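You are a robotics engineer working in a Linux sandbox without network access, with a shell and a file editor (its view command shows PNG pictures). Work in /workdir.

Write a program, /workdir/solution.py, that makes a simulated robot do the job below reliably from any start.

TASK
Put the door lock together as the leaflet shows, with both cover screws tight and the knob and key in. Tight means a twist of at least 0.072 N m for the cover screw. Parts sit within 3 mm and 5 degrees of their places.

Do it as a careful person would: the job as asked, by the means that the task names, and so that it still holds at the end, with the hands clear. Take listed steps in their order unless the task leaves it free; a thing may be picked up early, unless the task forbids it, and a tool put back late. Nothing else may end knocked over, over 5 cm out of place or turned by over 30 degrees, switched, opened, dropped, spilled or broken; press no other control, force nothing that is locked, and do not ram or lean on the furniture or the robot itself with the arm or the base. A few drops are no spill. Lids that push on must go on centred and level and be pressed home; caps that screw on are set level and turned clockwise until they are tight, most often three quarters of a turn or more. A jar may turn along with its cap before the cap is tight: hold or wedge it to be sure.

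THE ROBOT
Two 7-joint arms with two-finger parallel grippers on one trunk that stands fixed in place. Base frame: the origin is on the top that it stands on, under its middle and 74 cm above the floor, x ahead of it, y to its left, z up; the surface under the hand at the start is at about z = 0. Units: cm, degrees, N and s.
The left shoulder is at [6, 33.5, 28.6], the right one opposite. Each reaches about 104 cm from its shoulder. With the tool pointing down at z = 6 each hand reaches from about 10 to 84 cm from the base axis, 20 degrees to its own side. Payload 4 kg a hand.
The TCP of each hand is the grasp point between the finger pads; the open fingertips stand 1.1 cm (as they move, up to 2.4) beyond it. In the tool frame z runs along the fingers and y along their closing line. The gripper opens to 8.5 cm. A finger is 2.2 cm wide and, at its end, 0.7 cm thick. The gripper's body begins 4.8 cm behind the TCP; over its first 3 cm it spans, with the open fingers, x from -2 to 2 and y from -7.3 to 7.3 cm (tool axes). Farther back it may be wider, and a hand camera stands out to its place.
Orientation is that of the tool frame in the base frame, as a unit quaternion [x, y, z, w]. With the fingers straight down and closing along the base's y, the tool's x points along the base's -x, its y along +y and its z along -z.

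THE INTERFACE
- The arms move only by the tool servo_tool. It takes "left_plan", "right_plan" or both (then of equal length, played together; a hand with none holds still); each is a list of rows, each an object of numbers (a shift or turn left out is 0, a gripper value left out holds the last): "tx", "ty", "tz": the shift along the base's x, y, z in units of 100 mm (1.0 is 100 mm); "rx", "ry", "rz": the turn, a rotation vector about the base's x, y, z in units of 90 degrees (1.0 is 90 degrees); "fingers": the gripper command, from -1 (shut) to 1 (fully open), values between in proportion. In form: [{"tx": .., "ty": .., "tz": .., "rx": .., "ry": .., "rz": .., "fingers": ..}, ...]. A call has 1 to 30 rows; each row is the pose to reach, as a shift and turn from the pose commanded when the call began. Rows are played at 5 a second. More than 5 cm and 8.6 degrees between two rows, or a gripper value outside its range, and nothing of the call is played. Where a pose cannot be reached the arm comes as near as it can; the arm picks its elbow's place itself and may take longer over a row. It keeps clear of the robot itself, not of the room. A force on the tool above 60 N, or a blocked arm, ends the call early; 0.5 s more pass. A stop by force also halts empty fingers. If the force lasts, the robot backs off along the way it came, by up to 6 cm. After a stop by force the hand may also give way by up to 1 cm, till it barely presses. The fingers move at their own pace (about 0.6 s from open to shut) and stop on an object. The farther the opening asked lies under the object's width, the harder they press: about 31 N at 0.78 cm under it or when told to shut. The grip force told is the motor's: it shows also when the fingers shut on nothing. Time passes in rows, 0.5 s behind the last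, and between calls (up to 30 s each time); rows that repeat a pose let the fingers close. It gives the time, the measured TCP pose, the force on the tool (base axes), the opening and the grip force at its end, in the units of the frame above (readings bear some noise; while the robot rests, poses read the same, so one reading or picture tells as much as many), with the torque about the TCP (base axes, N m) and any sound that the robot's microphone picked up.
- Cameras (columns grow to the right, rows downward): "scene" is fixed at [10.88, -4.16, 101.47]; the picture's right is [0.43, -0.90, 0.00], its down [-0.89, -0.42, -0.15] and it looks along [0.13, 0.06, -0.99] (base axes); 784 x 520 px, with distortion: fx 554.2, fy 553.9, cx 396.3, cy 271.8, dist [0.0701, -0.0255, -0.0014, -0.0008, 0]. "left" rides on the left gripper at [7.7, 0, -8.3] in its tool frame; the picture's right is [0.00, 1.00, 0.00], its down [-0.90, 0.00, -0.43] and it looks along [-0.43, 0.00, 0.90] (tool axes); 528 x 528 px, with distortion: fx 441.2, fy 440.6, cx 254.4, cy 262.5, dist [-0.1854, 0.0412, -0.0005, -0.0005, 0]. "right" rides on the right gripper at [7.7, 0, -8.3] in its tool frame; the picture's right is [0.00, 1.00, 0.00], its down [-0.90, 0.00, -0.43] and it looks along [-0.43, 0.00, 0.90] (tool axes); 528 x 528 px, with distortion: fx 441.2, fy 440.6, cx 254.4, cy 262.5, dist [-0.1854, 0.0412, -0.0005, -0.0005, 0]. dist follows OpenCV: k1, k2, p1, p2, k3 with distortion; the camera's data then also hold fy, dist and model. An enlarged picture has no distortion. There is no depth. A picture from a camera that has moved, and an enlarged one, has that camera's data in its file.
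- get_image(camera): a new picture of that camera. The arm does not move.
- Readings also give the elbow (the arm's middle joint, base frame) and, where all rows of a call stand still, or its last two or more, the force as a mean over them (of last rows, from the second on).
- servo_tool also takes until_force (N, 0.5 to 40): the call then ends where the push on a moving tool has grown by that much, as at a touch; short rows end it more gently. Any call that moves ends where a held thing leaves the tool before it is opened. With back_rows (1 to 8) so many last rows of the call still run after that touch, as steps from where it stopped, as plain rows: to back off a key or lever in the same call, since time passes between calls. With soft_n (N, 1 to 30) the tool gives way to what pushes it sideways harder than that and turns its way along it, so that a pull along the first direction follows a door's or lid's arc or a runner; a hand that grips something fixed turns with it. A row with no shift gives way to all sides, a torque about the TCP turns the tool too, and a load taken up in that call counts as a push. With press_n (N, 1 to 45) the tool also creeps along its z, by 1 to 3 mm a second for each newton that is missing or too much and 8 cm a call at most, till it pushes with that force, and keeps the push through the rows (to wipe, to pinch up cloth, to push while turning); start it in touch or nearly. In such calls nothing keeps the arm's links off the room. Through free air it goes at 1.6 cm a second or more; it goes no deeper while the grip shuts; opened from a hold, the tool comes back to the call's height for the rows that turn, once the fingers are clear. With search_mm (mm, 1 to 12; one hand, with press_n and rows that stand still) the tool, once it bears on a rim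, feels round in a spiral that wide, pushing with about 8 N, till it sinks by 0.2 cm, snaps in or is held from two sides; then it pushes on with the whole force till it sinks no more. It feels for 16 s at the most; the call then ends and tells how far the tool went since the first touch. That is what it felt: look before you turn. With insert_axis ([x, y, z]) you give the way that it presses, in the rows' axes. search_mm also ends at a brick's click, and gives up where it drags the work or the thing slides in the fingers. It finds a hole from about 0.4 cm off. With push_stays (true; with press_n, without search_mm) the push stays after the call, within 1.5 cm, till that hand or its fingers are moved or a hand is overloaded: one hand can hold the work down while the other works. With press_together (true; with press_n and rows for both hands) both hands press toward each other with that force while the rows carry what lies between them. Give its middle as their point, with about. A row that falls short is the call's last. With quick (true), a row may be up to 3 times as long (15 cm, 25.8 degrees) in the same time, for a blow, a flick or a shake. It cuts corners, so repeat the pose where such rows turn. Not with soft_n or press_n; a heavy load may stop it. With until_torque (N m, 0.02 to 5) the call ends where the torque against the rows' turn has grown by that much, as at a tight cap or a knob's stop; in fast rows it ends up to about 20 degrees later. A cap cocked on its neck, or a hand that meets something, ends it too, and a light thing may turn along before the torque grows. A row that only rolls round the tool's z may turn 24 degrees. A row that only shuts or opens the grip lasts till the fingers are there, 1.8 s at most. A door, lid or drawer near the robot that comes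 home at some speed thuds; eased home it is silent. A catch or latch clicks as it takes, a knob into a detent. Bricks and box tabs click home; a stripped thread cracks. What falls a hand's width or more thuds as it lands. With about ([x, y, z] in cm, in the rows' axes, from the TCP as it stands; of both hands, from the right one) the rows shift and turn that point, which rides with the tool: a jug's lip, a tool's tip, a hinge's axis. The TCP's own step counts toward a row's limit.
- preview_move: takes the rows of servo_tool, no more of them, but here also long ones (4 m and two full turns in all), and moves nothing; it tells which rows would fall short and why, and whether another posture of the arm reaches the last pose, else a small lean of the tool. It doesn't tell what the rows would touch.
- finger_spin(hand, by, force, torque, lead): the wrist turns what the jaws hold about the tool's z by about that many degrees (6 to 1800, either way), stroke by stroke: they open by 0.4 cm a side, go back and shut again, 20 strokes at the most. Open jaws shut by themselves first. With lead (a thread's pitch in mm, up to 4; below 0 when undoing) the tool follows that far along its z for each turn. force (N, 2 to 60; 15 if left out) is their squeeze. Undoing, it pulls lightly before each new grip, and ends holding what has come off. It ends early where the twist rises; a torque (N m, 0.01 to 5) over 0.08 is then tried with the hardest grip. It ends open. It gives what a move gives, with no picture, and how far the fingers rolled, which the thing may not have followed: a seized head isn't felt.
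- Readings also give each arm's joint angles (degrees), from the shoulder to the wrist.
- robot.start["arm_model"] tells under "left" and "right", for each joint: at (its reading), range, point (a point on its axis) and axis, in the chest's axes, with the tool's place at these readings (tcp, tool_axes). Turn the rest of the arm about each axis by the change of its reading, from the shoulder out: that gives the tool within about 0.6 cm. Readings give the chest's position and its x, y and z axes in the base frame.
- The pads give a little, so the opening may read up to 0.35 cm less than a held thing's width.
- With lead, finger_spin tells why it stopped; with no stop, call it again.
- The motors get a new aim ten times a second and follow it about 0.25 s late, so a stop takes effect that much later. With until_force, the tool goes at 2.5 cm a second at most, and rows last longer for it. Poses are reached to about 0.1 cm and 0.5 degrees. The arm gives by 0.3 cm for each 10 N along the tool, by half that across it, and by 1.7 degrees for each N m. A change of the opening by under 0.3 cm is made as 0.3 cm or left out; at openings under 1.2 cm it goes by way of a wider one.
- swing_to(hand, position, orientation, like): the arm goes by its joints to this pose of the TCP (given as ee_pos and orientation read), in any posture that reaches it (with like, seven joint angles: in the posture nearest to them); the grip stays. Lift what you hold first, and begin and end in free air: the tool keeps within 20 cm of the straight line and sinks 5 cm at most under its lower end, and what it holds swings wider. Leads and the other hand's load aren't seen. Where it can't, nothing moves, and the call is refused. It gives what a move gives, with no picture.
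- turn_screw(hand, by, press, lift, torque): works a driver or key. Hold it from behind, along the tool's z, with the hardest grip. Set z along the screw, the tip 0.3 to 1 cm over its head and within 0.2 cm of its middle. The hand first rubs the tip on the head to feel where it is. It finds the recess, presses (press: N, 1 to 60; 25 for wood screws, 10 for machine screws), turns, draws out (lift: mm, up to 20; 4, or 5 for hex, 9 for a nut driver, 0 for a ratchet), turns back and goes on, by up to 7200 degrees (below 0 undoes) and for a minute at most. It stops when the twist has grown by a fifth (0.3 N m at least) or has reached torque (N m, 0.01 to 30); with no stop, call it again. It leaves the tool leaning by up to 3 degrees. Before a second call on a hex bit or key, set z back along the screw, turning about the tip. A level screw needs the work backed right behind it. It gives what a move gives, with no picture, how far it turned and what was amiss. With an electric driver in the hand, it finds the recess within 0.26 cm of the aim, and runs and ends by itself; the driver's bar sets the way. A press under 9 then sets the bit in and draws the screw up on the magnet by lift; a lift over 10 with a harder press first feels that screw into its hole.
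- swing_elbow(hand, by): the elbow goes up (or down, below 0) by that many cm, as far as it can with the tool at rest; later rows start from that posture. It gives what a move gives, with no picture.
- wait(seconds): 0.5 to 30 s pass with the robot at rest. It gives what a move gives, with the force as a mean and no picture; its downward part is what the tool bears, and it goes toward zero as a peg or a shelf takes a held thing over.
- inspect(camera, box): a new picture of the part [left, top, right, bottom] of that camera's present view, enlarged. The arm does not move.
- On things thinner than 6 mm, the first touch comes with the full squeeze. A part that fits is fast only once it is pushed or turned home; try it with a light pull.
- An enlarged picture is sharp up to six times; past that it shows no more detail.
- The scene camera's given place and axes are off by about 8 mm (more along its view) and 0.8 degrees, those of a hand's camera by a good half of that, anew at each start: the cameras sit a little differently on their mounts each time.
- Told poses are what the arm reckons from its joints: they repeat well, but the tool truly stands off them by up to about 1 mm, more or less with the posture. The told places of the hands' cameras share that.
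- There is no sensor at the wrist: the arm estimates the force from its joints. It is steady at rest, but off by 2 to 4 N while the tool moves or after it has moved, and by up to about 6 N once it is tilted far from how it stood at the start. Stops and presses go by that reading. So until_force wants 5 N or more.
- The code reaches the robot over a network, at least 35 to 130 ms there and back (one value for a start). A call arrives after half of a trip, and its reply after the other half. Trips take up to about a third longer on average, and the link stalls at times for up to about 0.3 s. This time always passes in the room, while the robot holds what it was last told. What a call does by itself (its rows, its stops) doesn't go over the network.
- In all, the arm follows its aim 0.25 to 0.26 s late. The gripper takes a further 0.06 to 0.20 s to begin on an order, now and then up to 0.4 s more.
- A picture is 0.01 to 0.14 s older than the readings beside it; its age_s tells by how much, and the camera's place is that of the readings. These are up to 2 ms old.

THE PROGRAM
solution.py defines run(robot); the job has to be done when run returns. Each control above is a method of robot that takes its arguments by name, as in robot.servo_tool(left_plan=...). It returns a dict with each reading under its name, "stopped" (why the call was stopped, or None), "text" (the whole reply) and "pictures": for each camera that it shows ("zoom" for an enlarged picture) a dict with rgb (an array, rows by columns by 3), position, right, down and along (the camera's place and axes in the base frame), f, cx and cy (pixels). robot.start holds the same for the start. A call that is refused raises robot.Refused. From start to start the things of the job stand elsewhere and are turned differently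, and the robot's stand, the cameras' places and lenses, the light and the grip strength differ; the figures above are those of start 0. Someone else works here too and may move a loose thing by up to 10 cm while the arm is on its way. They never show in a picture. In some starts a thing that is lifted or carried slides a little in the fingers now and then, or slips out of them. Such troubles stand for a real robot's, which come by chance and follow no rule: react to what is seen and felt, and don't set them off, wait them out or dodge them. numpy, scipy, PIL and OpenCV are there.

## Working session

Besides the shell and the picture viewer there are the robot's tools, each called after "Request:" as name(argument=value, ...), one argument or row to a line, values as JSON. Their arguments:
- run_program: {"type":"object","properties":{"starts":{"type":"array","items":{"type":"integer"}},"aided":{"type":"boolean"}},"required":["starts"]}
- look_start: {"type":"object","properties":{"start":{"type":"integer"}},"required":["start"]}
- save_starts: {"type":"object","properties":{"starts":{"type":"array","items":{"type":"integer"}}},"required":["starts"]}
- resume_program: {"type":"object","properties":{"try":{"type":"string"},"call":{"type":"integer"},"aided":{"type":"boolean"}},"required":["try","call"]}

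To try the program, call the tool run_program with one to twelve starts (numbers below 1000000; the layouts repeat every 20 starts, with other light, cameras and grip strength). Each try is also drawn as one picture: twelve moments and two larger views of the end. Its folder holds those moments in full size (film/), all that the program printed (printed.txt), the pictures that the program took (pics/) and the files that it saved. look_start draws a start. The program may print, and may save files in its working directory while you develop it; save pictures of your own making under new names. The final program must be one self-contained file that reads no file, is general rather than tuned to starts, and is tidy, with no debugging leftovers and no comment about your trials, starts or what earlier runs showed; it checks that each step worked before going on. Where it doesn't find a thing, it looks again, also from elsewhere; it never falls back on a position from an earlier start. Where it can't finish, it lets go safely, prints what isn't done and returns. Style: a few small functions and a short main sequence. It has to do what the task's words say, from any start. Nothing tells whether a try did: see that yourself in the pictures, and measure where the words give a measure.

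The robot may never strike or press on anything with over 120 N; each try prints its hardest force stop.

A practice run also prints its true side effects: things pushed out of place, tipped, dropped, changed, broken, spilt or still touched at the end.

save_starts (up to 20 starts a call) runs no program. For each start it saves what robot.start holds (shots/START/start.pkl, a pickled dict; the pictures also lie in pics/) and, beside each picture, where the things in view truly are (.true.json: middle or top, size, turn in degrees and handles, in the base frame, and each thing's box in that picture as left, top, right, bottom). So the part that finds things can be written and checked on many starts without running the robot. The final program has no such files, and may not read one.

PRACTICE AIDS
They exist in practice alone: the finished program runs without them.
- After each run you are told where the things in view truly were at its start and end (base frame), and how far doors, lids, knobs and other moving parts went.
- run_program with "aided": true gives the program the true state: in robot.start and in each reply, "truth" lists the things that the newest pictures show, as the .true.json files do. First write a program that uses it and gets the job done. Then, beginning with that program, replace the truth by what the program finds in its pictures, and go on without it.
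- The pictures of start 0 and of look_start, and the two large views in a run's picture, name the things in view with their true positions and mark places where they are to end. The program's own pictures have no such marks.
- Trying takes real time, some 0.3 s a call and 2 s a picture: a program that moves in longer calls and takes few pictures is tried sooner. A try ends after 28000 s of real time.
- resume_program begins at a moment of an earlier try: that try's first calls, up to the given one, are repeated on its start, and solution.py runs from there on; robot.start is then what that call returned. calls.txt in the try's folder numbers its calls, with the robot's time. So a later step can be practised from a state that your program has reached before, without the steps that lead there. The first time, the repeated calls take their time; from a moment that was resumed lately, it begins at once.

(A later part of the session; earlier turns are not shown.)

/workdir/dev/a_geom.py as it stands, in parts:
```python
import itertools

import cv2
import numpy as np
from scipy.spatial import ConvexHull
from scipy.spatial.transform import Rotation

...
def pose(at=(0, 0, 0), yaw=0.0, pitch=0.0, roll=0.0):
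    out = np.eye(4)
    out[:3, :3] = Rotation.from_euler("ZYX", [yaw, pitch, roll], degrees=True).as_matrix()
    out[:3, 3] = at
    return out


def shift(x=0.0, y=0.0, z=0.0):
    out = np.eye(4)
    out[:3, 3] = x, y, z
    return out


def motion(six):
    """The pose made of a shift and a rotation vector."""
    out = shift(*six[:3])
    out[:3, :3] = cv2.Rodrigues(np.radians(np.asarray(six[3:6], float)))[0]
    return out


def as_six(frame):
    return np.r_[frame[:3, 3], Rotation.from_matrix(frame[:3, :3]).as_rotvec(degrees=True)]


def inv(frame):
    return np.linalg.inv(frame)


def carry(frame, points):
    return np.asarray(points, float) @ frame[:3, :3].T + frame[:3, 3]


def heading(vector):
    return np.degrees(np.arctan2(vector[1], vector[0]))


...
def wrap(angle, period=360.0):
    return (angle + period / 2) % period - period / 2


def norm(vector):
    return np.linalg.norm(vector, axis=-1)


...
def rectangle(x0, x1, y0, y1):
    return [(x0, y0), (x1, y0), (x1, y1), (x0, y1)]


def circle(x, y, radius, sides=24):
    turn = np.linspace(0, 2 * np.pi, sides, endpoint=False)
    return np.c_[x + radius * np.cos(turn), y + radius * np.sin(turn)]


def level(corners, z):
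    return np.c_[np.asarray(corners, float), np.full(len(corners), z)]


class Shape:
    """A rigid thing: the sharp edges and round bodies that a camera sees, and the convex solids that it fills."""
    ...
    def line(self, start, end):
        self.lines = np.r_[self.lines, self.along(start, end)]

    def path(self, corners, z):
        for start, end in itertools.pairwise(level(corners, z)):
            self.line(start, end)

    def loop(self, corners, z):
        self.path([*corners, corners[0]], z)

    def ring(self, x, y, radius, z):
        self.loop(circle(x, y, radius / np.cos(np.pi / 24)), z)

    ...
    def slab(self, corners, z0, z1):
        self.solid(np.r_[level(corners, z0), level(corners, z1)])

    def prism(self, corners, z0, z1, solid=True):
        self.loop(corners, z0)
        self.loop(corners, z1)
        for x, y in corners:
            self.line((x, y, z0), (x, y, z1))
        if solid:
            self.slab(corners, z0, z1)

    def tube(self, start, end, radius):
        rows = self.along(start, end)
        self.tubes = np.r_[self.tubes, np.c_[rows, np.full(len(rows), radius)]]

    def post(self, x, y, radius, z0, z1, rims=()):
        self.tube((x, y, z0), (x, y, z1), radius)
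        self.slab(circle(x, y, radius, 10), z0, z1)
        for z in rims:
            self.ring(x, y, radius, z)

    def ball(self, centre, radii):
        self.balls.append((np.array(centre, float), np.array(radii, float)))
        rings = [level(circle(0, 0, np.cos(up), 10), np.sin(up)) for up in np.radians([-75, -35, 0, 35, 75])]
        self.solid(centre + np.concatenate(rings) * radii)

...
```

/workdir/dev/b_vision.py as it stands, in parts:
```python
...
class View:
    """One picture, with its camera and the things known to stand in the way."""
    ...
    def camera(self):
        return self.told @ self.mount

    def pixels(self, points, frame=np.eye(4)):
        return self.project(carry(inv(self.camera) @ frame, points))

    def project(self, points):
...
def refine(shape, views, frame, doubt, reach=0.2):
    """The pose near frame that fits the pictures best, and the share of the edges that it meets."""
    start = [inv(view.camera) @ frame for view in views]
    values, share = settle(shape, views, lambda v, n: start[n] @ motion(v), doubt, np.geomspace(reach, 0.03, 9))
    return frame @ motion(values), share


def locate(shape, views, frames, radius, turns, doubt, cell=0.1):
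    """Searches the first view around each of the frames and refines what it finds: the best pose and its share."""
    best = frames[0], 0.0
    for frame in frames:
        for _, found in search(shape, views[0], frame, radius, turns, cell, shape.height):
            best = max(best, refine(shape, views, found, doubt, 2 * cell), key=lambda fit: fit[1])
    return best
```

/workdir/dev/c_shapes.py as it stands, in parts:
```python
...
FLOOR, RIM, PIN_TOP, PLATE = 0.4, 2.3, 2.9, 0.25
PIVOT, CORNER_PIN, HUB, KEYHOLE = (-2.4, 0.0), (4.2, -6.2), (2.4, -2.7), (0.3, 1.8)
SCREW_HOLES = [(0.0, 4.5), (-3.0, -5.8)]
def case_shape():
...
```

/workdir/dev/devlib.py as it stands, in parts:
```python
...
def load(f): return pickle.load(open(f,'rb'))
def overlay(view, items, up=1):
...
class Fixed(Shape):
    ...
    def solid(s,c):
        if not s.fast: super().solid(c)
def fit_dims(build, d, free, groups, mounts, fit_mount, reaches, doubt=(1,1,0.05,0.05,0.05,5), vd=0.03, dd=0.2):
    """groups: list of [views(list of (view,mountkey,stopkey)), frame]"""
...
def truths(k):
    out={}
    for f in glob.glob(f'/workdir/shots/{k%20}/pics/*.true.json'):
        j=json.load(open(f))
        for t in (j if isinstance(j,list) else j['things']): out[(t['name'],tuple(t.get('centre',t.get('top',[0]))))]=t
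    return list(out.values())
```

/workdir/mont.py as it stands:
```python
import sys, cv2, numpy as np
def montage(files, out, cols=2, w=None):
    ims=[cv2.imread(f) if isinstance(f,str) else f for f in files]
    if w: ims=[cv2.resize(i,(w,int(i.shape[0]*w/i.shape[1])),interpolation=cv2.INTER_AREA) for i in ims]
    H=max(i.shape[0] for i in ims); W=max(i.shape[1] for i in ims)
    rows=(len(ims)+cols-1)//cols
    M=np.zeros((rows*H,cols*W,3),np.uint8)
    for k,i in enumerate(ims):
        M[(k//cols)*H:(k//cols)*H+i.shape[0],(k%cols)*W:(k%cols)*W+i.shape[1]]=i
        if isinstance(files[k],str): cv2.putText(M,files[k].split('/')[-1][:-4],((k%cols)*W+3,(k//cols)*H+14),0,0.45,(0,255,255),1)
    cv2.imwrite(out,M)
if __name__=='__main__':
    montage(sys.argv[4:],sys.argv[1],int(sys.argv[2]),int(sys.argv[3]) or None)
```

View /workdir/tmp/a.png

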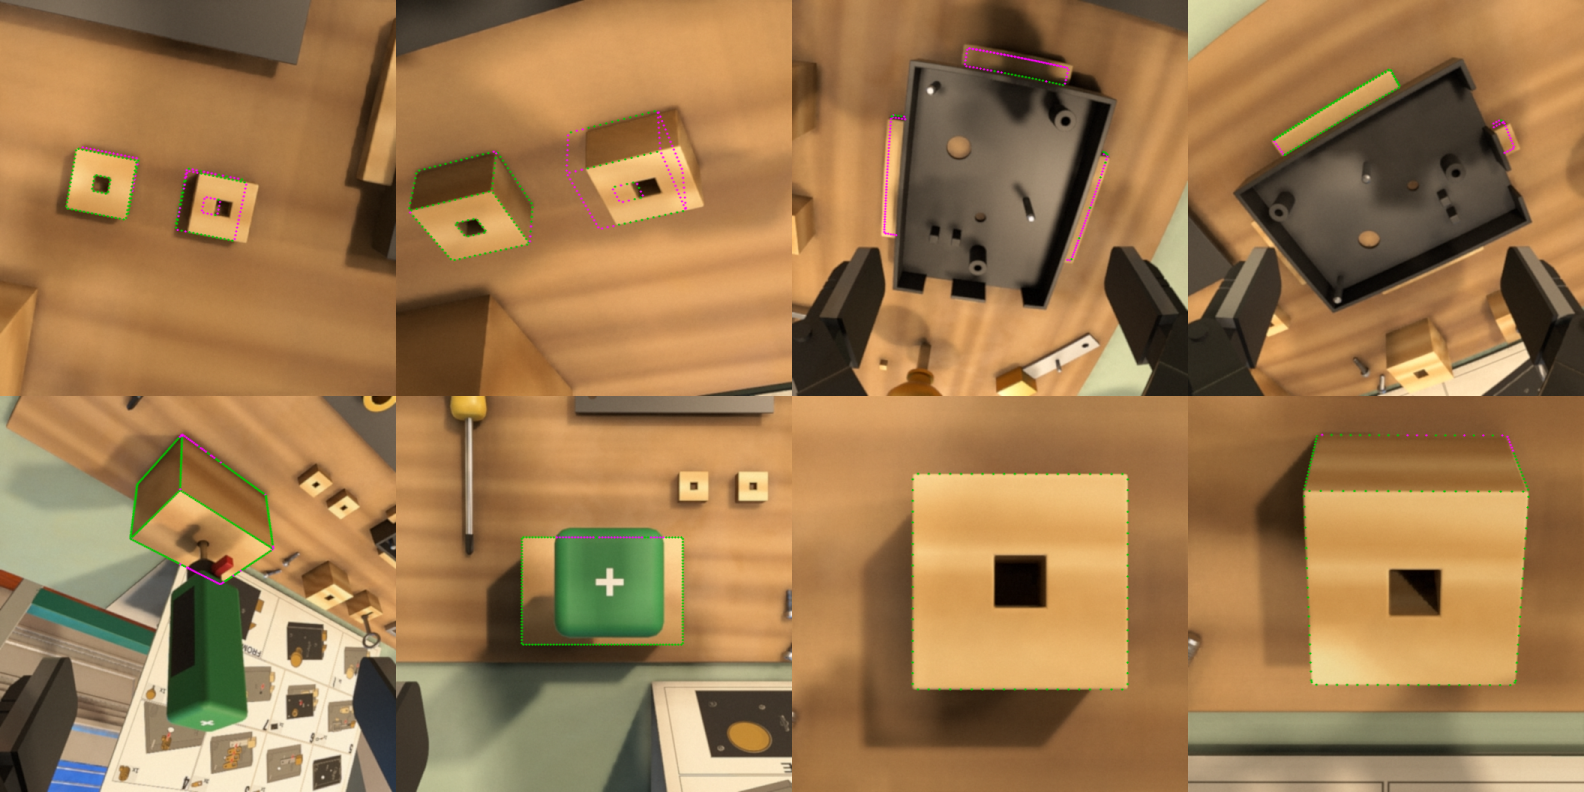

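```bash
cd /workdir && cat >> dev/dims.py <<'E'
def p_driver(d,S):
    s=S(0.2,22)
    c=d['w']-d['r']; top=d['z1']-d['r']
    cs=rectangle(-c,c,-c,c)
    for (x,y),(x2,y2) in zip(cs,cs[1:]+cs[:1]):
        s.tube((x,y,d['z0']+.5),(x,y,top),d['r']); s.tube((x,y,top),(x2,y2,top),d['r'])
    w=d['w']-.03
    s.solid(np.r_[level(rectangle(-w,w,-c,c)+rectangle(-c,c,-w,w),d['z0']+.5),level(rectangle(-w,w,-c,c)+rectangle(-c,c,-w,w),top),level(cs,d['z1']-.02),level(cs,d['z0'])])
    a,b=d['ca'],d['cb']
    s.loop([(a,b),(a,-b),(b,-b),(b,-a),(-b,-a),(-b,-b),(-a,-b),(-a,b),(-b,b),(-b,a),(b,a),(b,b)],d['z1'])
    for y in (-d['w'],d['w']):
        for x in (-d['pw'],d['pw']): s.line((x,y,d['p0']),(x,y,d['p1']))
        for z in (d['p0'],d['p1']): s.line((-d['pw'],y,z),(d['pw'],y,z))
    s.post(0,0,d['nr'],d['n0'],d['z0'],rims=[d['n0']])
    s.post(0,0,d['sr'],6.4,d['n0'])
    s.prism(rectangle(d['bx'],-2.1,-d['bw'],d['bw']),d['b0'],d['b1'])
    return s
P_DRIVER=dict(w=2.1,r=.5,z0=8.6,z1=22,ca=.55,cb=.11,pw=1.4,p0=11.5,p1=18.5,nr=1.4,n0=7.2,sr=.3,bx=-3.7,bw=.35,b0=9.85,b1=10.55)
E
cat > dev/fit4.py <<'E'
exec(open('/workdir/dev/devlib.py').read())
from mont import montage
mounts=load('tmp/mounts2.pkl')
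def V(name,ks,run='005',m='R',suf='_z'): return [(View(load(f'runs/{run}_start2/{name}{k}{suf}.pkl')['pic'],mounts[m]),m,f'{name}{k}') for k in ks]
R=[.4,.3,.25,.2,.2,.15,.15,.12,.1,.1,.08,.06,.05,.04,.03,.03,.03]
ims=[]
for name,build,D,F,vs,db in [('stand',p_stands,dict(y=2.25,w=1.1,q=.29,h=1.26),pose((39,-17.2,1.03)),V('stand',range(3)),(.1,.1,.01,.05,.05,.1)),
   ('chocks',p_chocks,dict(x0=5.55,x1=6.75,ly=4.1,h=1.1,lx=3,y0=7.55,y1=8.75,p0=-.8,p1=1.1),pose((34,-1.46,1.04)),V('case',range(5),suf=''),(.02,.02,.01,.05,.05,.1)),
   ('drv',p_driver,P_DRIVER,pose((47,-26.5,1.63),pitch=-.4),V('drvtop',[0])+V('drv',range(3)),(.05,.05,.01,.5,.5,1))]:
    g=[[vs,F]]
    d=fit_dims(build,D,list(D),g,mounts,False,([.8,.6,.6,.5] if name=='drv' else [])+R,doubt=db,dd=.5)
    ims+=[overlay(v[0],[(build(d,Shape),g[0][1])]) for v in vs[(-4 if name=='drv' else -2):]]
montage(ims,'tmp/a.png',4,396)
E
python3 dev/fit4.py | grep -v '^   '
```

```text
y=2.245(3) w=1.095(2) q=0.289(3) h=1.263(8)
pose [ 38.961 -17.175   1.026  -0.022  -0.001   0.088]
median res [0.19 0.16 0.18]
x0=5.637(14) x1=6.734(15) ly=4.011(11) h=0.997(45) lx=3.009(12) y0=7.565(19) y1=8.743(19) p0=-0.709(18) p1=1.084(18)
pose [34.015 -1.458  1.04   0.001 -0.019  0.038]
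median res [0.09 0.1  0.12 0.25 0.12]
w=2.104(5) r=0.684(21) z0=8.600(500) z1=22.006(28) ca=0.519(14) cb=0.125(7) pw=1.299(12) p0=11.596(44) p1=18.957(32) nr=1.385(224) n0=7.208(212) sr=0.300(500) bx=-3.507(33) bw=0.356(16) b0=9.816(52) b1=10.620(45)
pose [ 47.013 -26.496   1.63   -0.214  -0.446   0.033]
median res [0.05 0.29 0.14 0.13]
```

View /workdir/tmp/a.png

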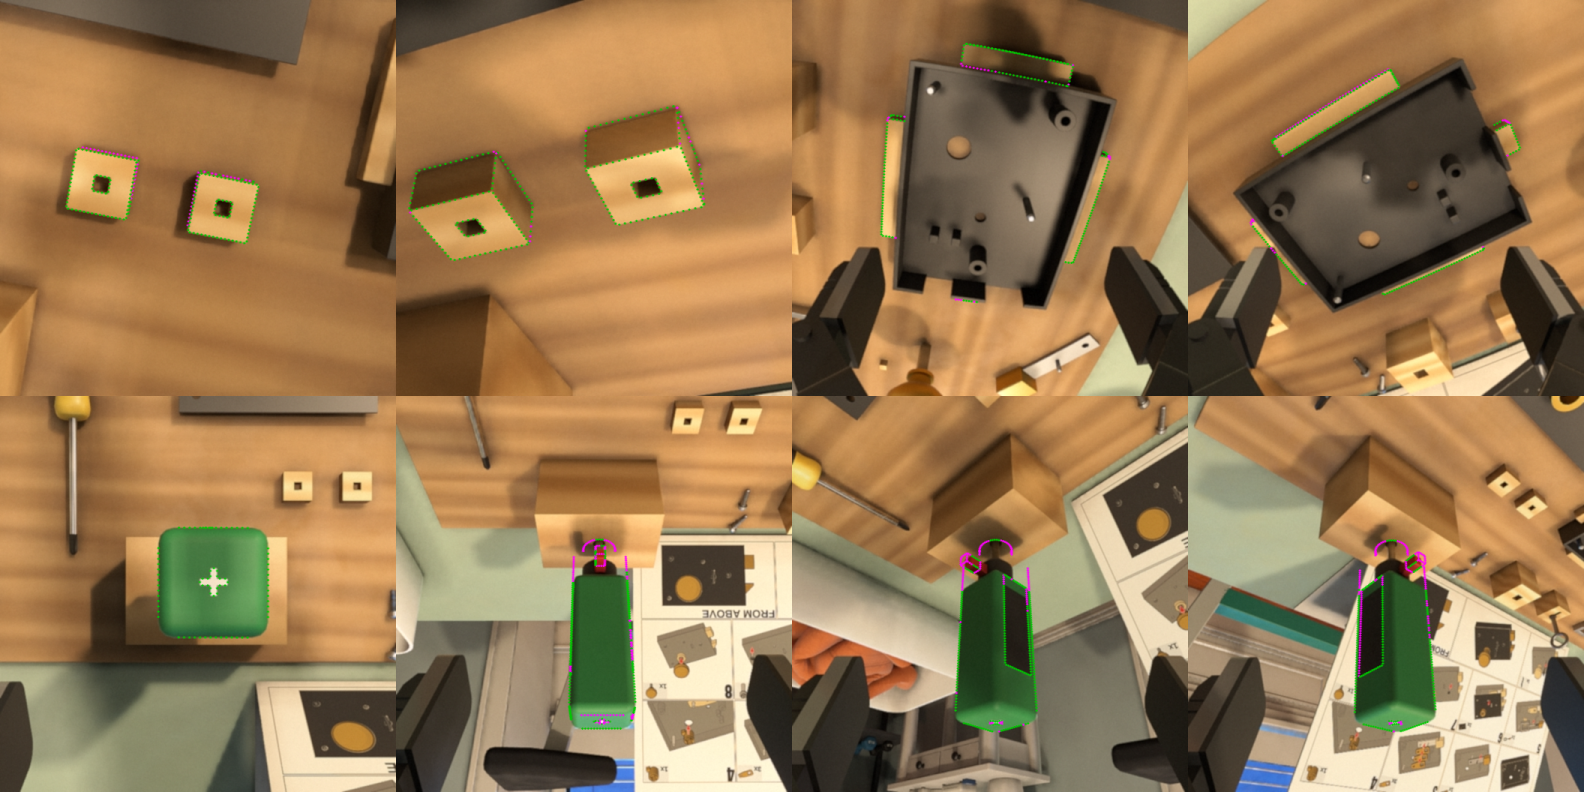

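```bash
cd /workdir && cat >> dev/c_shapes.py <<'E'


def bolt_shape():
    shape = Shape(0.15, 0.5)
    shape.prism(rectangle(-0.99, 0.99, -0.99, 6.3), 0, 0.3)
    shape.prism(rectangle(-1.29, 1.29, 6.3, 9.2), 0, 1.68)
    shape.ring(0, 0, 0.325, 0.3)
    shape.post(0, 3, 0.2, 0.3, 1.5, rims=[1.5])
    return shape


def lever_shape():
    shape = Shape(0.12, 0.3)
    side = [(0.35, -0.9), (0.78, -0.5), (1.1, 1.4), (1.1, 3.75), (0.65, 4.2)]
    outline = side + [(-x, y) for x, y in side[::-1]]
    shape.loop(outline, 0)
    shape.loop(outline, 0.3)
    shape.slab(outline, 0, 0.3)
    shape.ring(0, 0, 0.3, 0.3)
    shape.loop(rectangle(-0.5, 0.5, 2.4, 3.6), 0.3)
    return shape


def follower_shape():
    shape = Shape(0.08, 1.8)
    shape.post(0, 0, 0.7, 0, 0.35, rims=[0])
    shape.post(0, 0, 0.9, 0.35, 2.15, rims=[0.35, 2.15])
    shape.post(0, 0, 0.7, 2.15, 2.45, rims=[2.15, 2.45])
    shape.loop(rectangle(-0.435, 0.435, -0.435, 0.435), 2.45)
    for x in (-1.16, 0.66):
        shape.prism(rectangle(x, x + 0.5, -0.94, -0.31), 0.35, 1.05)
    return shape


def latch_shape():
    shape = Shape(0.15, 1.0)
    shape.prism(rectangle(-1.88, 1.88, -2.38, 2.38), 0, 0.97, solid=False)
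    shape.prism(rectangle(-1.33, 1.33, -1.82, 1.82), 0, 0.97, solid=False)
    for sides in [(-1.88, -1.33, -2.38, 2.38), (1.33, 1.88, -2.38, 2.38),
                  (-1.88, 1.88, -2.38, -1.82), (-1.88, 1.88, 1.82, 2.38)]:
        shape.slab(rectangle(*sides), 0, 0.97)
    shape.tube((0, 2.38, 0.55), (0, 5.6, 0.55), 0.3)
    shape.slab(rectangle(-0.2, 0.2, 2.38, 5.7), 0.35, 0.75)
    shape.slab(rectangle(-0.5, 0.5, 5.7, 8.2), 0.05, 1.05)
    shape.prism([(-0.85, 8.2), (0.85, 8.2), (0.85, 9.53), (-0.66, 11.04), (-0.85, 11.04)], 0, 1.72)
    return shape


def cover_shape():
    shape = Shape(0.2, 0.3)
    shape.prism(rectangle(-5.5, 5.5, -7.5, 7.5), 0, PLATE)
    for hole in (*SCREW_HOLES, PIVOT, CORNER_PIN):
        shape.ring(*hole, 0.3, PLATE)
    shape.post(*HUB, 1.29, PLATE, 1.37, rims=[PLATE, 1.37])
    shape.ring(*HUB, 0.73, 1.37)
    x, y = KEYHOLE
    shape.loop([*np.roll(circle(x, y, 0.345), 9, axis=0)[:19], (x - 1.18, y + 0.21), (x - 1.18, y - 0.21)], PLATE)
    return shape


def screw_shape():
    shape = Shape(0.06, 0.35)
    shape.ring(0, 0, 0.165, 0)
    shape.post(0, 0, 0.25, 0.08, 1.8)
    shape.post(0, 0, 0.455, 1.8, 2.1, rims=[1.8, 2.1])
    shape.post(0, 0, 0.36, 2.1, 2.2, rims=[2.2])
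    return shape


def knob_shape():
    shape = Shape(0.12, 6.0)
    shape.prism(rectangle(-0.4, 0.4, -0.4, 0.4), 0, 3.26)
    shape.post(0, 0, 1.1, 3.26, 3.6, rims=[3.26])
    shape.slab(circle(0, 0, 0.8, 10), 3.6, 4.4)
    shape.ball((0, 0, 6), (2.4, 2.4, 1.7))
    return shape


def key_shape():
    shape = Shape(0.1, 5.5)
    shape.post(0, 0, 0.3, 0, 4.9, rims=[0])
    shape.post(0, 0, 0.46, 2.5, 2.8, rims=[2.5, 2.8])
    bow = [(x, 0, z) for x, z in circle(0, 6.05, 1.05)]
    for start, end in itertools.pairwise(bow + bow[:1]):
        shape.tube(start, end, 0.21)
    return shape


def driver_shape():
    """The electric driver, with the tip of its bit at the origin."""
    shape = Shape(0.2, 21.5)
    corners = rectangle(-1.42, 1.42, -1.42, 1.42)
    for corner, following in itertools.pairwise(corners + corners[:1]):
        shape.tube((*corner, 11.6), (*corner, 21.32), 0.68)
        shape.tube((*corner, 21.32), (*following, 21.32), 0.68)
    waist = rectangle(-2.07, 2.07, -1.42, 1.42) + rectangle(-1.42, 1.42, -2.07, 2.07)
    shape.solid(np.r_[level(corners, 11), level(waist, 11.6), level(waist, 21.32), level(corners, 21.98)])
    shape.loop(rectangle(-0.52, 0.52, -0.125, 0.125), 22)
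    shape.loop(rectangle(-0.125, 0.125, -0.52, 0.52), 22)
    shape.post(0, 0, 1.4, 8.6, 11)
    shape.slab(rectangle(-3.3, 2.2, -0.36, 0.36), 9.8, 10.6)
    shape.post(0, 0, 0.3, 0, 8.6)
    return shape


def board_shape():
    """The board with what stands on it around the case: chocks, rests, stands, holders and the spare screwdriver."""
    shape = Shape(1.5)
    blocks = [(-13.5, 18.5, -42, 42, 0), (-6.75, -5.55, -4, 4, 1), (5.55, 6.75, -4, 4, 1), (-3, 3, -8.75, -7.55, 1),
              (-0.7, 1.1, 7.55, 8.75, 1), (11.5, 15.5, -6.5, -2.5, 3.5), (11.85, 15.06, 2.5, 5.5, 2.7),
              (9.5, 16.5, -30.25, -19.75, 7), (3.9, 6.1, -19.1, -16.9, 1.26), (3.9, 6.1, -14.6, -12.4, 1.26)]
    blocks += [(x - 0.6, x + 0.6, 29.9, 35.5, 0.8) for x in (-8, -1.8, 4.4)]
    for *sides, top in blocks:
        shape.slab(rectangle(*sides), -1, top)
    return shape
E
cat > dev/ov1.py <<'E'
exec(open('/workdir/dev/devlib.py').read())
from mont import montage
mounts=load('tmp/mounts2.pkl')
def V(name,run='005',m='R'): return View(load(f'runs/{run}_start2/{name}.pkl')['pic'],mounts[m])
def ortho(v,F,x0,x1,y0,y1,z,res=20):
    xs=np.arange(x1,x0,-1/res); ys=np.arange(y1,y0,-1/res)
    P=np.stack([*np.meshgrid(xs,ys,indexing='ij'),np.full((len(xs),len(ys)),z)],-1)
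    im=cv2.remap(cv2.cvtColor(v.rgb,cv2.COLOR_RGB2BGR),v.pixels(P,F).astype(np.float32),None,cv2.INTER_CUBIC)
    for x in range(int(np.ceil(x0/5))*5,int(x1)+1,5):
        r=int((x1-x)*res); cv2.line(im,(0,r),(im.shape[1],r),(255,255,0),1); cv2.putText(im,str(x),(2,r-2),0,.45,(0,255,255),1)
    for y in range(int(np.ceil(y0/5))*5,int(y1)+1,5):
        c=int((y1-y)*res); cv2.line(im,(c,0),(c,im.shape[0]),(255,255,0),1); cv2.putText(im,str(y),(c+2,12),0,.45,(0,255,255),1)
    return im
if __name__=='__main__':
    F=pose((34,-1.46,1.04))
    ims=[ortho(V('drvtop0'),F,-16,24,-50,-10,0.5,13),ortho(V('latch0','004','L'),F,-3,27,5,35,0.3,17.3),ortho(V('lever0','004','L'),F,-13,9,22,44,0.8,23.6)]
    montage(ims,'tmp/a.png',3,None)
E
python3 dev/ov1.py && echo ok
```

```text
ok
```

View /workdir/tmp/a.png

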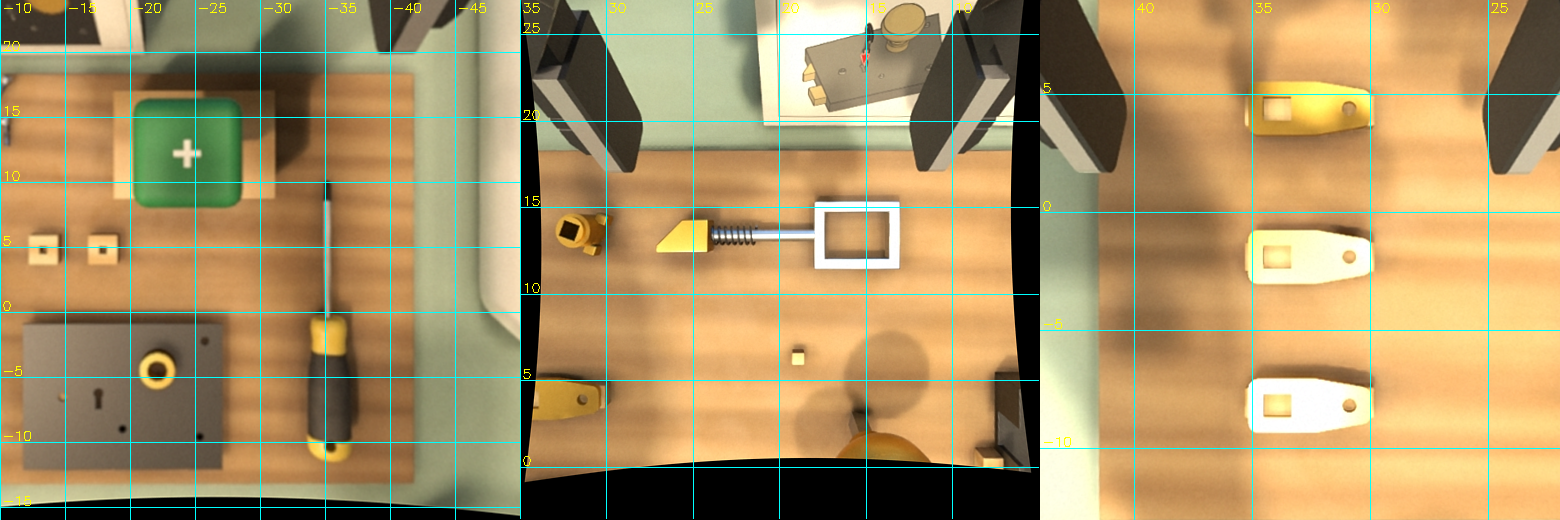

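```bash
cd /workdir && python3 - <<'E'
s=open('dev/c_shapes.py').read()
a=s.index('def board_shape')
s=s[:a]+'''def board_shape():
    """The table and the board around the case, with its chocks, rests and holders, spare screwdriver and leaflet."""
    shape = Shape(1.5)
    blocks = [(-13.5, 18.5, -42, 42, 0), (-6.75, -5.55, -4, 4, 1), (5.55, 6.75, -4, 4, 1), (-3, 3, -8.75, -7.55, 1),
              (-0.7, 1.1, 7.55, 8.75, 1), (11.5, 15.5, -6.5, -2.5, 3.5), (11.85, 15.06, 2.5, 5.5, 2.7),
              (9.5, 16.5, -30.25, -19.75, 7), (3.9, 6.1, -19.1, -16.9, 1.26), (3.9, 6.1, -14.6, -12.4, 1.26),
              (-11, -1, -26.5, -12.5, 1.2), (6.05, 6.75, 18.55, 19.25, 0.7), (-11.5, 0, -36.7, -33.3, 3.2),
              (0, 10.2, -35.4, -34.6, 1.6), (-40, 40, -60, 60, -1)]
    blocks += [(x - 0.6, x + 0.6, 29.9, 35.5, 0.8) for x in (-8, -1.8, 4.4)]
    for *sides, top in blocks:
        shape.slab(rectangle(*sides), -3, top)
    shape.solid(np.r_[level(rectangle(19.7, 40, -21, 21), -1), level(rectangle(38, 40, -21, 21), 26)])
    return shape
'''
open('dev/c_shapes.py','w').write(s)
s=open('dev/a_geom.py').read()
s=s.replace("import itertools\n","import functools\nimport itertools\n")
open('dev/a_geom.py','w').write(s)
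E
cat > dev/d_arm.py <<'E'


# ---------------------------------------------------------------- the arms

PIXEL_MIDDLE = 0.0
DOWN = pose(pitch=180)
FULL_OPENING = 8.5
WRIST = 31.0


def fingertip(opening):
    """How far the fingertips stand beyond the TCP."""
    return np.sqrt(32.5 - (opening / 2 - 0.6) ** 2) - 3.28


@functools.cache
def gripper_shape(opening):
    shape, tip = Shape(0.5), fingertip(opening)
    for side in (-1, 1):
        inner = side * opening / 2
        shape.slab(rectangle(-1.1, 1.1, inner, inner + side * 0.7), tip - 3.75, tip)
        shape.slab(rectangle(-1.1, 1.1, inner + side * 0.7, inner + side * 1.3), tip - 3.75, tip - 0.6)
        shape.solid(np.r_[level(rectangle(-1.4, 1.4, inner, inner + side * 1.6), tip - 3.6),
                          level(rectangle(-2, 2, inner, inner + side * 3.1), tip - 5.5),
                          level(rectangle(-2, 2, side * 2, side * 7.3), -7.8)])
    shape.spacing = 1.5
    shape.slab(rectangle(-2, 2, -4.3, 4.3), -9, -4.8)
    shape.slab(rectangle(-5.2, 10, -2, 2), -11, -7.5)
    shape.slab(rectangle(0, 7.5, -4.5, 4.5), -16, -13)
    shape.slab(circle(0, 0, 4.4, 10), -WRIST, -7.8)
    return shape


def yaw_and_lean(tool):
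    """An orientation as a turn about the vertical from DOWN and a lean (rotation vector) on top of that."""
    _, _, z, w = Rotation.from_matrix((tool @ DOWN)[:3, :3]).as_quat()
    yaw = np.degrees(2 * np.arctan2(z, w))
    return yaw, as_six(pose(yaw=-yaw) @ tool @ DOWN)[3:]


class Hand:
    """One arm with its gripper and camera."""

    def __init__(self, robot, side):
        self.robot, self.side, self.reading = robot, side, robot.start
        arm = robot.start["arm_model"][side]
        self.shoulder = np.add(robot.start["chest position"], arm["point"][1])
        self.roll_sense = np.sign(np.dot(arm["axis"][6], np.negative(arm["tool_axes"][2])))
        self.lens = View(robot.start["pictures"][side])
        self.told_mount = inv(self.tool) @ self.lens.told
        self.mount = np.eye(4)

    def read(self, name):
        return np.array(self.reading[f"{self.side}_{name}"], float)

    @property
    def tool(self):
        out = shift(*self.read("ee_pos"))
        out[:3, :3] = Rotation.from_quat(self.read("orientation")).as_matrix()
        return out

    @property
    def opening(self):
        return float(self.read("grip_width"))

    @property
    def eye(self):
        """The camera's pose in the tool frame."""
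        return self.told_mount @ self.mount

    def roll_at(self, target):
        """The angle that the last joint will have at the target, turned the way that keeps it within its range."""
        now, then = (yaw_and_lean(tool)[0] - heading(carry(tool, (0, 0, -WRIST)) - self.shoulder)
                     for tool in (self.tool, target))
        return wrap(self.read("joint angles")[6] + self.roll_sense * (then - now))

    def way(self, start, end, step=3.0):
        """Poses from start to end, each a row apart."""
        (yaw, lean), (end_yaw, end_lean) = yaw_and_lean(start), yaw_and_lean(end)
        swing = wrap(heading(carry(end, (0, 0, -WRIST)) - self.shoulder)
                     - heading(carry(start, (0, 0, -WRIST)) - self.shoulder))
        turn = swing + self.roll_sense * (self.roll_at(end) - self.roll_at(start))
        turn = turn + wrap(end_yaw - yaw - turn) if abs(wrap(end_yaw - yaw)) > 10 else wrap(end_yaw - yaw)
        count = int(np.ceil(max(norm(end[:3, 3] - start[:3, 3]) / step,
                                np.hypot(turn, norm(end_lean - lean)) / min(2.5 * step, 7.5), 1)))
        return [pose(start[:3, 3] + t * (end - start)[:3, 3], yaw + t * turn)
                @ motion([0, 0, 0, *(lean + t * (end_lean - lean))]) @ DOWN for t in np.arange(1, count + 1) / count]

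    def rows(self, poses, base, opening=None):
        rows = []
        for tool in poses:
            values = np.r_[(tool - base)[:3, 3] / 10, as_six(tool @ inv(base))[3:] / 90]
            rows.append(dict(zip(("tx", "ty", "tz", "rx", "ry", "rz"), values.tolist())))
            if opening is not None:
                rows[-1]["fingers"] = float(np.clip(2 * opening / FULL_OPENING - 1, -1, 1))
        return {f"{self.side}_plan": rows}

    def play(self, poses, opening=None, **options):
        """Runs through the poses and tells whether nothing stopped the arm."""
        base = self.tool
        for first in range(0, len(poses), 22):
            batch = poses[first:first + 22]
            self.reading = self.robot.servo_tool(**self.rows(batch, base, opening), **options)
            if self.reading["stopped"]:
                return False
            base = batch[-1]
        return True

    def move(self, target, step=3.0, opening=None, **options):
        return self.play(self.way(self.tool, target, step), opening, **options)

    def set_opening(self, opening):
        self.play([self.tool], opening)

    def look(self, points=None, margin=0.0, screens=()):
        """A picture from the hand's camera, enlarged around the points (base frame) if there are any."""
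        if points is None:
            return View(self.robot.get_image(camera=self.side)["pictures"][self.side], self.mount, screens)
        in_camera = carry(inv(self.tool @ self.eye), points)
        pixels = np.clip(self.lens.project(in_camera), 0, self.lens.size)
        low, high = pixels.min(axis=0), pixels.max(axis=0)
        rim = margin * self.lens.focal[0] / max(in_camera[:, 2].mean(), 5)
        half = np.clip((high - low).max() / 2 + rim, 44, self.lens.size.min() / 2)
        middle = np.clip((low + high) / 2, half, self.lens.size - half)
        box = np.r_[middle - half, middle + half].round().astype(int).tolist()
        return View(self.robot.inspect(camera=self.side, box=box)["pictures"]["zoom"], self.mount, screens)
E
cat > build.sh <<'E'
#!/bin/bash
# ./build.sh [files in dev to append]  (default: the final sequence)
cd /workdir/dev
if [ $# -eq 0 ]; then cat [a-y]_*.py z_main.py > ../solution.py; else cat [a-y]_*.py "$@" > ../solution.py; fi
python3 -m py_compile ../solution.py && wc -l ../solution.py
E
chmod +x build.sh
cat > dev/cal1.py <<'E'
exec(open('/workdir/dev/devlib.py').read()); exec(open('/workdir/dev/d_arm.py').read())
from scipy.optimize import least_squares
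import time, os
CASE=case_shape()
out={}
for k in [0,1,9,12,15,17]:
    cov=[t for t in truths(k) if t['name']=='lock cover'][0]['centre']
    C=pose((cov[0]+6,cov[1]+19.5,1.0))
    for h in ['left','right']:
        S=[]
        for n in range(7):
            d=load(f'runs/007_start{k}/{h}{n}.pkl'); v=View(d['pic'])
            t=time.time()
            F,sh=locate(CASE,[v],[C@shift(z=z) for z in (-.8,-.4,0,.4,.8)],1.4,[-1,0,1],(.3,.3,.5,1,1,1))
            S.append((v.told,inv(v.told)@F,sh,d['p'],d['q']))
        out[k,h]=(C,S); print(k,h,[round(s[2],2) for s in S],round(time.time()-t,2))
pickle.dump(out,open('tmp/cal.pkl','wb'))
E
python3 dev/cal1.py
```

```text
0 left [np.float64(0.89), np.float64(0.82), np.float64(0.9), np.float64(0.86), np.float64(0.85), np.float64(0.88), np.float64(0.86)] 0.34
0 right [np.float64(0.83), np.float64(0.8), np.float64(0.82), np.float64(0.85), np.float64(0.73), np.float64(0.87), np.float64(0.81)] 0.34
1 left [np.float64(0.87), np.float64(0.73), np.float64(0.89), np.float64(0.83), np.float64(0.76), np.float64(0.87), np.float64(0.82)] 0.33
1 right [np.float64(0.87), np.float64(0.83), np.float64(0.84), np.float64(0.89), np.float64(0.8), np.float64(0.87), np.float64(0.82)] 0.32
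9 left [np.float64(0.87), np.float64(0.77), np.float64(0.89), np.float64(0.83), np.float64(0.79), np.float64(0.84), np.float64(0.84)] 0.34
9 right [np.float64(0.76), np.float64(0.8), np.float64(0.77), np.float64(0.84), np.float64(0.76), np.float64(0.77), np.float64(0.77)] 0.32
12 left [np.float64(0.86), np.float64(0.8), np.float64(0.88), np.float64(0.87), np.float64(0.79), np.float64(0.86), np.float64(0.82)] 0.31
12 right [np.float64(0.88), np.float64(0.85), np.float64(0.85), np.float64(0.83), np.float64(0.82), np.float64(0.82), np.float64(0.8)] 0.31
15 left [np.float64(0.87), np.float64(0.81), np.float64(0.9), np.float64(0.85), np.float64(0.84), np.float64(0.87), np.float64(0.84)] 0.31
15 right [np.float64(0.89), np.float64(0.87), np.float64(0.85), np.float64(0.9), np.float64(0.81), np.float64(0.89), np.float64(0.86)] 0.31
17 left [np.float64(0.86), np.float64(0.79), np.float64(0.89), np.float64(0.85), np.float64(0.81), np.float64(0.87), np.float64(0.82)] 0.32
17 right [np.float64(0.9), np.float64(0.87), np.float64(0.86), np.float64(0.84), np.float64(0.85), np.float64(0.83), np.float64(0.83)] 0.32
```

```bash
cd /workdir && cat > dev/cal2.py <<'E'
exec(open('/workdir/dev/devlib.py').read()); exec(open('/workdir/dev/d_arm.py').read())
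from scipy.optimize import least_squares
from mont import montage
D=load('tmp/cal.pkl')
corners=level(rectangle(-5,5,-7,7),1.5)
def solve(C,S,use):
    def res(x):
        M,P=motion(x[:6]),C@pose(x[6:9],x[9])
        return np.concatenate([(carry(S[i][0]@M@S[i][1],corners)-carry(P,corners)).ravel() for i in use])
    r=least_squares(res,np.zeros(10)); return r.x,np.sqrt((r.fun**2).mean())
def pads(w):
    s=Shape(.1); t=fingertip(w)
    for sg in (-1,1):
        a,b=sorted([sg*w/2,sg*(w/2+.7)])
        s.slab(rectangle(-1.1,1.1,a,b),t-3.75,t)
        s.line((-1.1,sg*w/2,t),(1.1,sg*w/2,t)); s.line((1.1,sg*w/2,t),(1.1,sg*w/2,t-3.7)); s.line((-1.1,sg*w/2,t),(-1.1,sg*w/2,t-3.7)); s.line((1.1,a,t),(1.1,b,t))
    return s
ims=[];mounts={}
for (k,h),(C,S) in D.items():
    x,r=solve(C,S,range(7)); x2,r2=solve(C,S,[0,2,3,5,6]);x3,r3=solve(C,S,[0,1,4,5])
    d=load(f'runs/007_start{k}/{h}6.pkl'); T=shift(*d['p']); T[:3,:3]=Rotation.from_quat(d['q']).as_matrix()
    mounts[k,h]=motion(x[:6])
    vs=[];sh=[]
    o=[]
    for n in (1,2):
        d=load(f'runs/007_start{k}/{h}f{n}.pkl'); w=load(f'runs/007_start{k}/{h}w{n}.pkl'); T=shift(*d['p']); T[:3,:3]=Rotation.from_quat(d['q']).as_matrix()
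        v=View(d['pic'],motion(x[:6])); F,s=refine(pads(w),[v],T,(.1,.1,.1,.01,.01,.01),.1); o+=[*(inv(T)@F)[:3,3],s]
        if n==2 and h=='left': ims.append(overlay(v,[(pads(w),T)]))
    print(k,h[0],np.round(x,2),round(r,3),'| dz',np.round([x2[8]-x[8],x3[8]-x[8]],2),'pads',np.round(o,2))
pickle.dump(mounts,open('tmp/mounts7.pkl','wb'))
montage(ims[:3],'tmp/a.png',3,None)
E
python3 dev/cal2.py
```

```text
0 l [-0.22  0.22  0.42 -0.12  0.19  0.23  0.04 -0.08  0.1  -0.11] 0.023 | dz [ 0.01 -0.01] pads [ 0.14 -0.06 -0.19  0.83  0.   -0.06 -0.02  0.89]
0 r [ 0.19  0.38  0.12 -0.23 -0.08 -0.07 -0.09  0.09 -0.03  0.01] 0.02 | dz [-0.01  0.04] pads [ 0.08 -0.08 -0.05  0.67 -0.06 -0.08  0.13  0.83]
1 l [ 0.15  0.13 -0.17  0.19  0.33  0.27  0.01  0.04  0.08  0.24] 0.024 | dz [-0.01  0.02] pads [-0.06  0.02  0.01  0.81  0.01  0.02 -0.12  0.85]
1 r [ 0.08  0.2  -0.23  0.32  0.05 -0.29 -0.02 -0.1   0.01  0.22] 0.028 | dz [-0.    0.01] pads [-0.08  0.02 -0.03  0.76 -0.01  0.01 -0.05  0.81]
9 l [-0.41 -0.2  -0.22 -0.15 -0.08  0.11  0.15 -0.09  0.08 -0.23] 0.025 | dz [-0.02 -0.01] pads [ 0.01 -0.09  0.03  0.81  0.02  0.06 -0.01  0.43]
9 r [-0.22  0.27  0.31 -0.27 -0.42 -0.24 -0.05  0.05  0.02 -0.02] 0.025 | dz [-0.01 -0.37] pads [ 0.01 -0.05 -0.02  0.56 -0.02 -0.05  0.03  0.79]
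12 l [-0.07 -0.32 -0.64 -0.21 -0.05  0.05  0.01  0.11  0.13 -0.11] 0.019 | dz [-0.01  0.02] pads [-0.03 -0.06 -0.15  0.83  0.05 -0.06 -0.1   0.83]
12 r [ 0.6  -0.27 -0.45  0.18  0.27 -0.59 -0.1  -0.06  0.05  0.25] 0.031 | dz [ 0.04 -0.03] pads [-0.04 -0.02 -0.12  0.68 -0.02 -0.01 -0.16  0.74]
15 l [-0.41  0.12 -0.29  0.06  0.39 -0.06 -0.13  0.05  0.07 -0.04] 0.023 | dz [-0.    0.02] pads [ 0.25  0.02 -0.01  0.43 -0.04 -0.   -0.01  0.17]
15 r [ 0.08  0.09  0.66  0.14  0.27 -0.01  0.07  0.01  0.03  0.05] 0.017 | dz [ 0.01 -0.02] pads [ 0.02  0.06 -0.06  0.86 -0.01  0.06  0.02  0.83]
17 l [-0.13  0.12 -0.17 -0.57  0.25  0.62  0.08  0.    0.07 -0.05] 0.014 | dz [0. 0.] pads [ 0.05 -0.05 -0.13  0.82  0.06 -0.06 -0.19  0.89]
17 r [-0.22  0.85  0.55 -0.12  0.7  -0.06 -0.04  0.03  0.01  0.1 ] 0.014 | dz [ 0.01 -0.01] pads [-0.   -0.04  0.02  0.67  0.04 -0.05 -0.02  0.79]
```

```bash
cd /workdir && python3 - <<'E'
s=open('dev/a_geom.py').read()
s=s.replace("from scipy.spatial import ConvexHull\n","from scipy.optimize import least_squares\nfrom scipy.spatial import ConvexHull\n")
open('dev/a_geom.py','w').write(s)
s=open('dev/d_arm.py').read()
s=s.replace('''def yaw_and_lean(tool):''','''def pads_shape(opening):
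    shape, tip = Shape(0.1), fingertip(opening)
    for side in (-1, 1):
        inner, outer = side * opening / 2, side * (opening / 2 + 0.7)
        shape.slab(rectangle(-1.1, 1.1, inner, outer), tip - 3.75, tip)
        shape.path([(-1.1, inner), (1.1, inner), (1.1, outer)], tip)
        for x in (-1.1, 1.1):
            shape.line((x, inner, tip), (x, inner, tip - 3.7))
    return shape


def raised(frame, height):
    return shift(z=height) @ frame


def yaw_and_lean(tool):''')
s=s.replace('''    def look(self, points=None''','''    def can_reach(self, poses):
        poses = poses[(len(poses) - 1) % (len(poses) // 30 + 1)::len(poses) // 30 + 1]
        return "every row is in reach" in self.robot.preview_move(**self.rows(poses, self.tool))["text"]

    def aiming_at(self, point, distance, yaw, pitch=0.0):
        """The tool's pose that has the point in the middle of the camera's view."""
        turned = pose(yaw=yaw, pitch=pitch) @ DOWN
        return shift(*(point - carry(turned @ self.eye, (0, 0, distance)))) @ turned

    def look(self, points=None''')
open('dev/d_arm.py','w').write(s)
E
cat > dev/exp5.py <<'E'

import pickle, os
def dump(name, v):
    pickle.dump(dict(pic=dict(rgb=v.rgb, right=v.told[:3,0], down=v.told[:3,1], along=v.told[:3,2], position=v.told[:3,3], f=v.focal[0], fy=v.focal[1], cx=v.centre[0], cy=v.centre[1], dist=v.lens)), open(name+'.pkl','wb'))
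def go(h, T, z=None):
    z = max(h.tool[2,3], T[2,3]) if z is None else z
    up, over = raised(h.tool, z-h.tool[2,3]), raised(T, z-T[2,3])
    h.play(h.way(h.tool, up)+h.way(up, over)+h.way(over, T)+[T])
    e = as_six(inv(T)@h.tool)
    print(h.side, np.round(T[:3,3]), 'err', round(norm(e[:3]),2), round(norm(e[3:]),1), h.reading['stopped'], h.read('joint angles').round(), h.read('elbow').round(), file=LOG)
def run(robot):
    global LOG
    LOG = open('log.txt','w')
    np.set_printoptions(suppress=True, linewidth=200)
    L, R = Hand(robot,'left'), Hand(robot,'right')
    cov=[t for t in robot.start['truth'] if t['name']=='lock cover'][0]['centre']
    C = np.array([cov[0]+6, cov[1]+19.5, 2.5])
    park = {L: pose((33,43,30),135)@DOWN, R: pose((33,-43,30),225)@DOWN}
    go(R, park[R])
    for h, s in ((L,1),(R,-1)):
        for n,y in enumerate((32,8)):
            go(h, h.aiming_at((33,s*y,1),39,s*90,25.5)); dump(f'{h.side}_s{n}', h.look())
        for n,(yaw,pitch,d) in enumerate([(45,25,26),(90,45,24),(135,25,20),(135,-12,22),(225,0,26)]):
            go(h, h.aiming_at(C,d,s*yaw,pitch)); dump(f'{h.side}_c{n}', h.look())
        go(h, park[h]); h.set_opening(3.0)
        dump(f'{h.side}_p', h.look(carry(h.tool, pads_shape(3.0).skin), .3)); pickle.dump((h.tool,h.opening),open(f'{h.side}_w.pkl','wb'))
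    LOG.close()
E
./build.sh exp5.py
```

```text
668 ../solution.py
```

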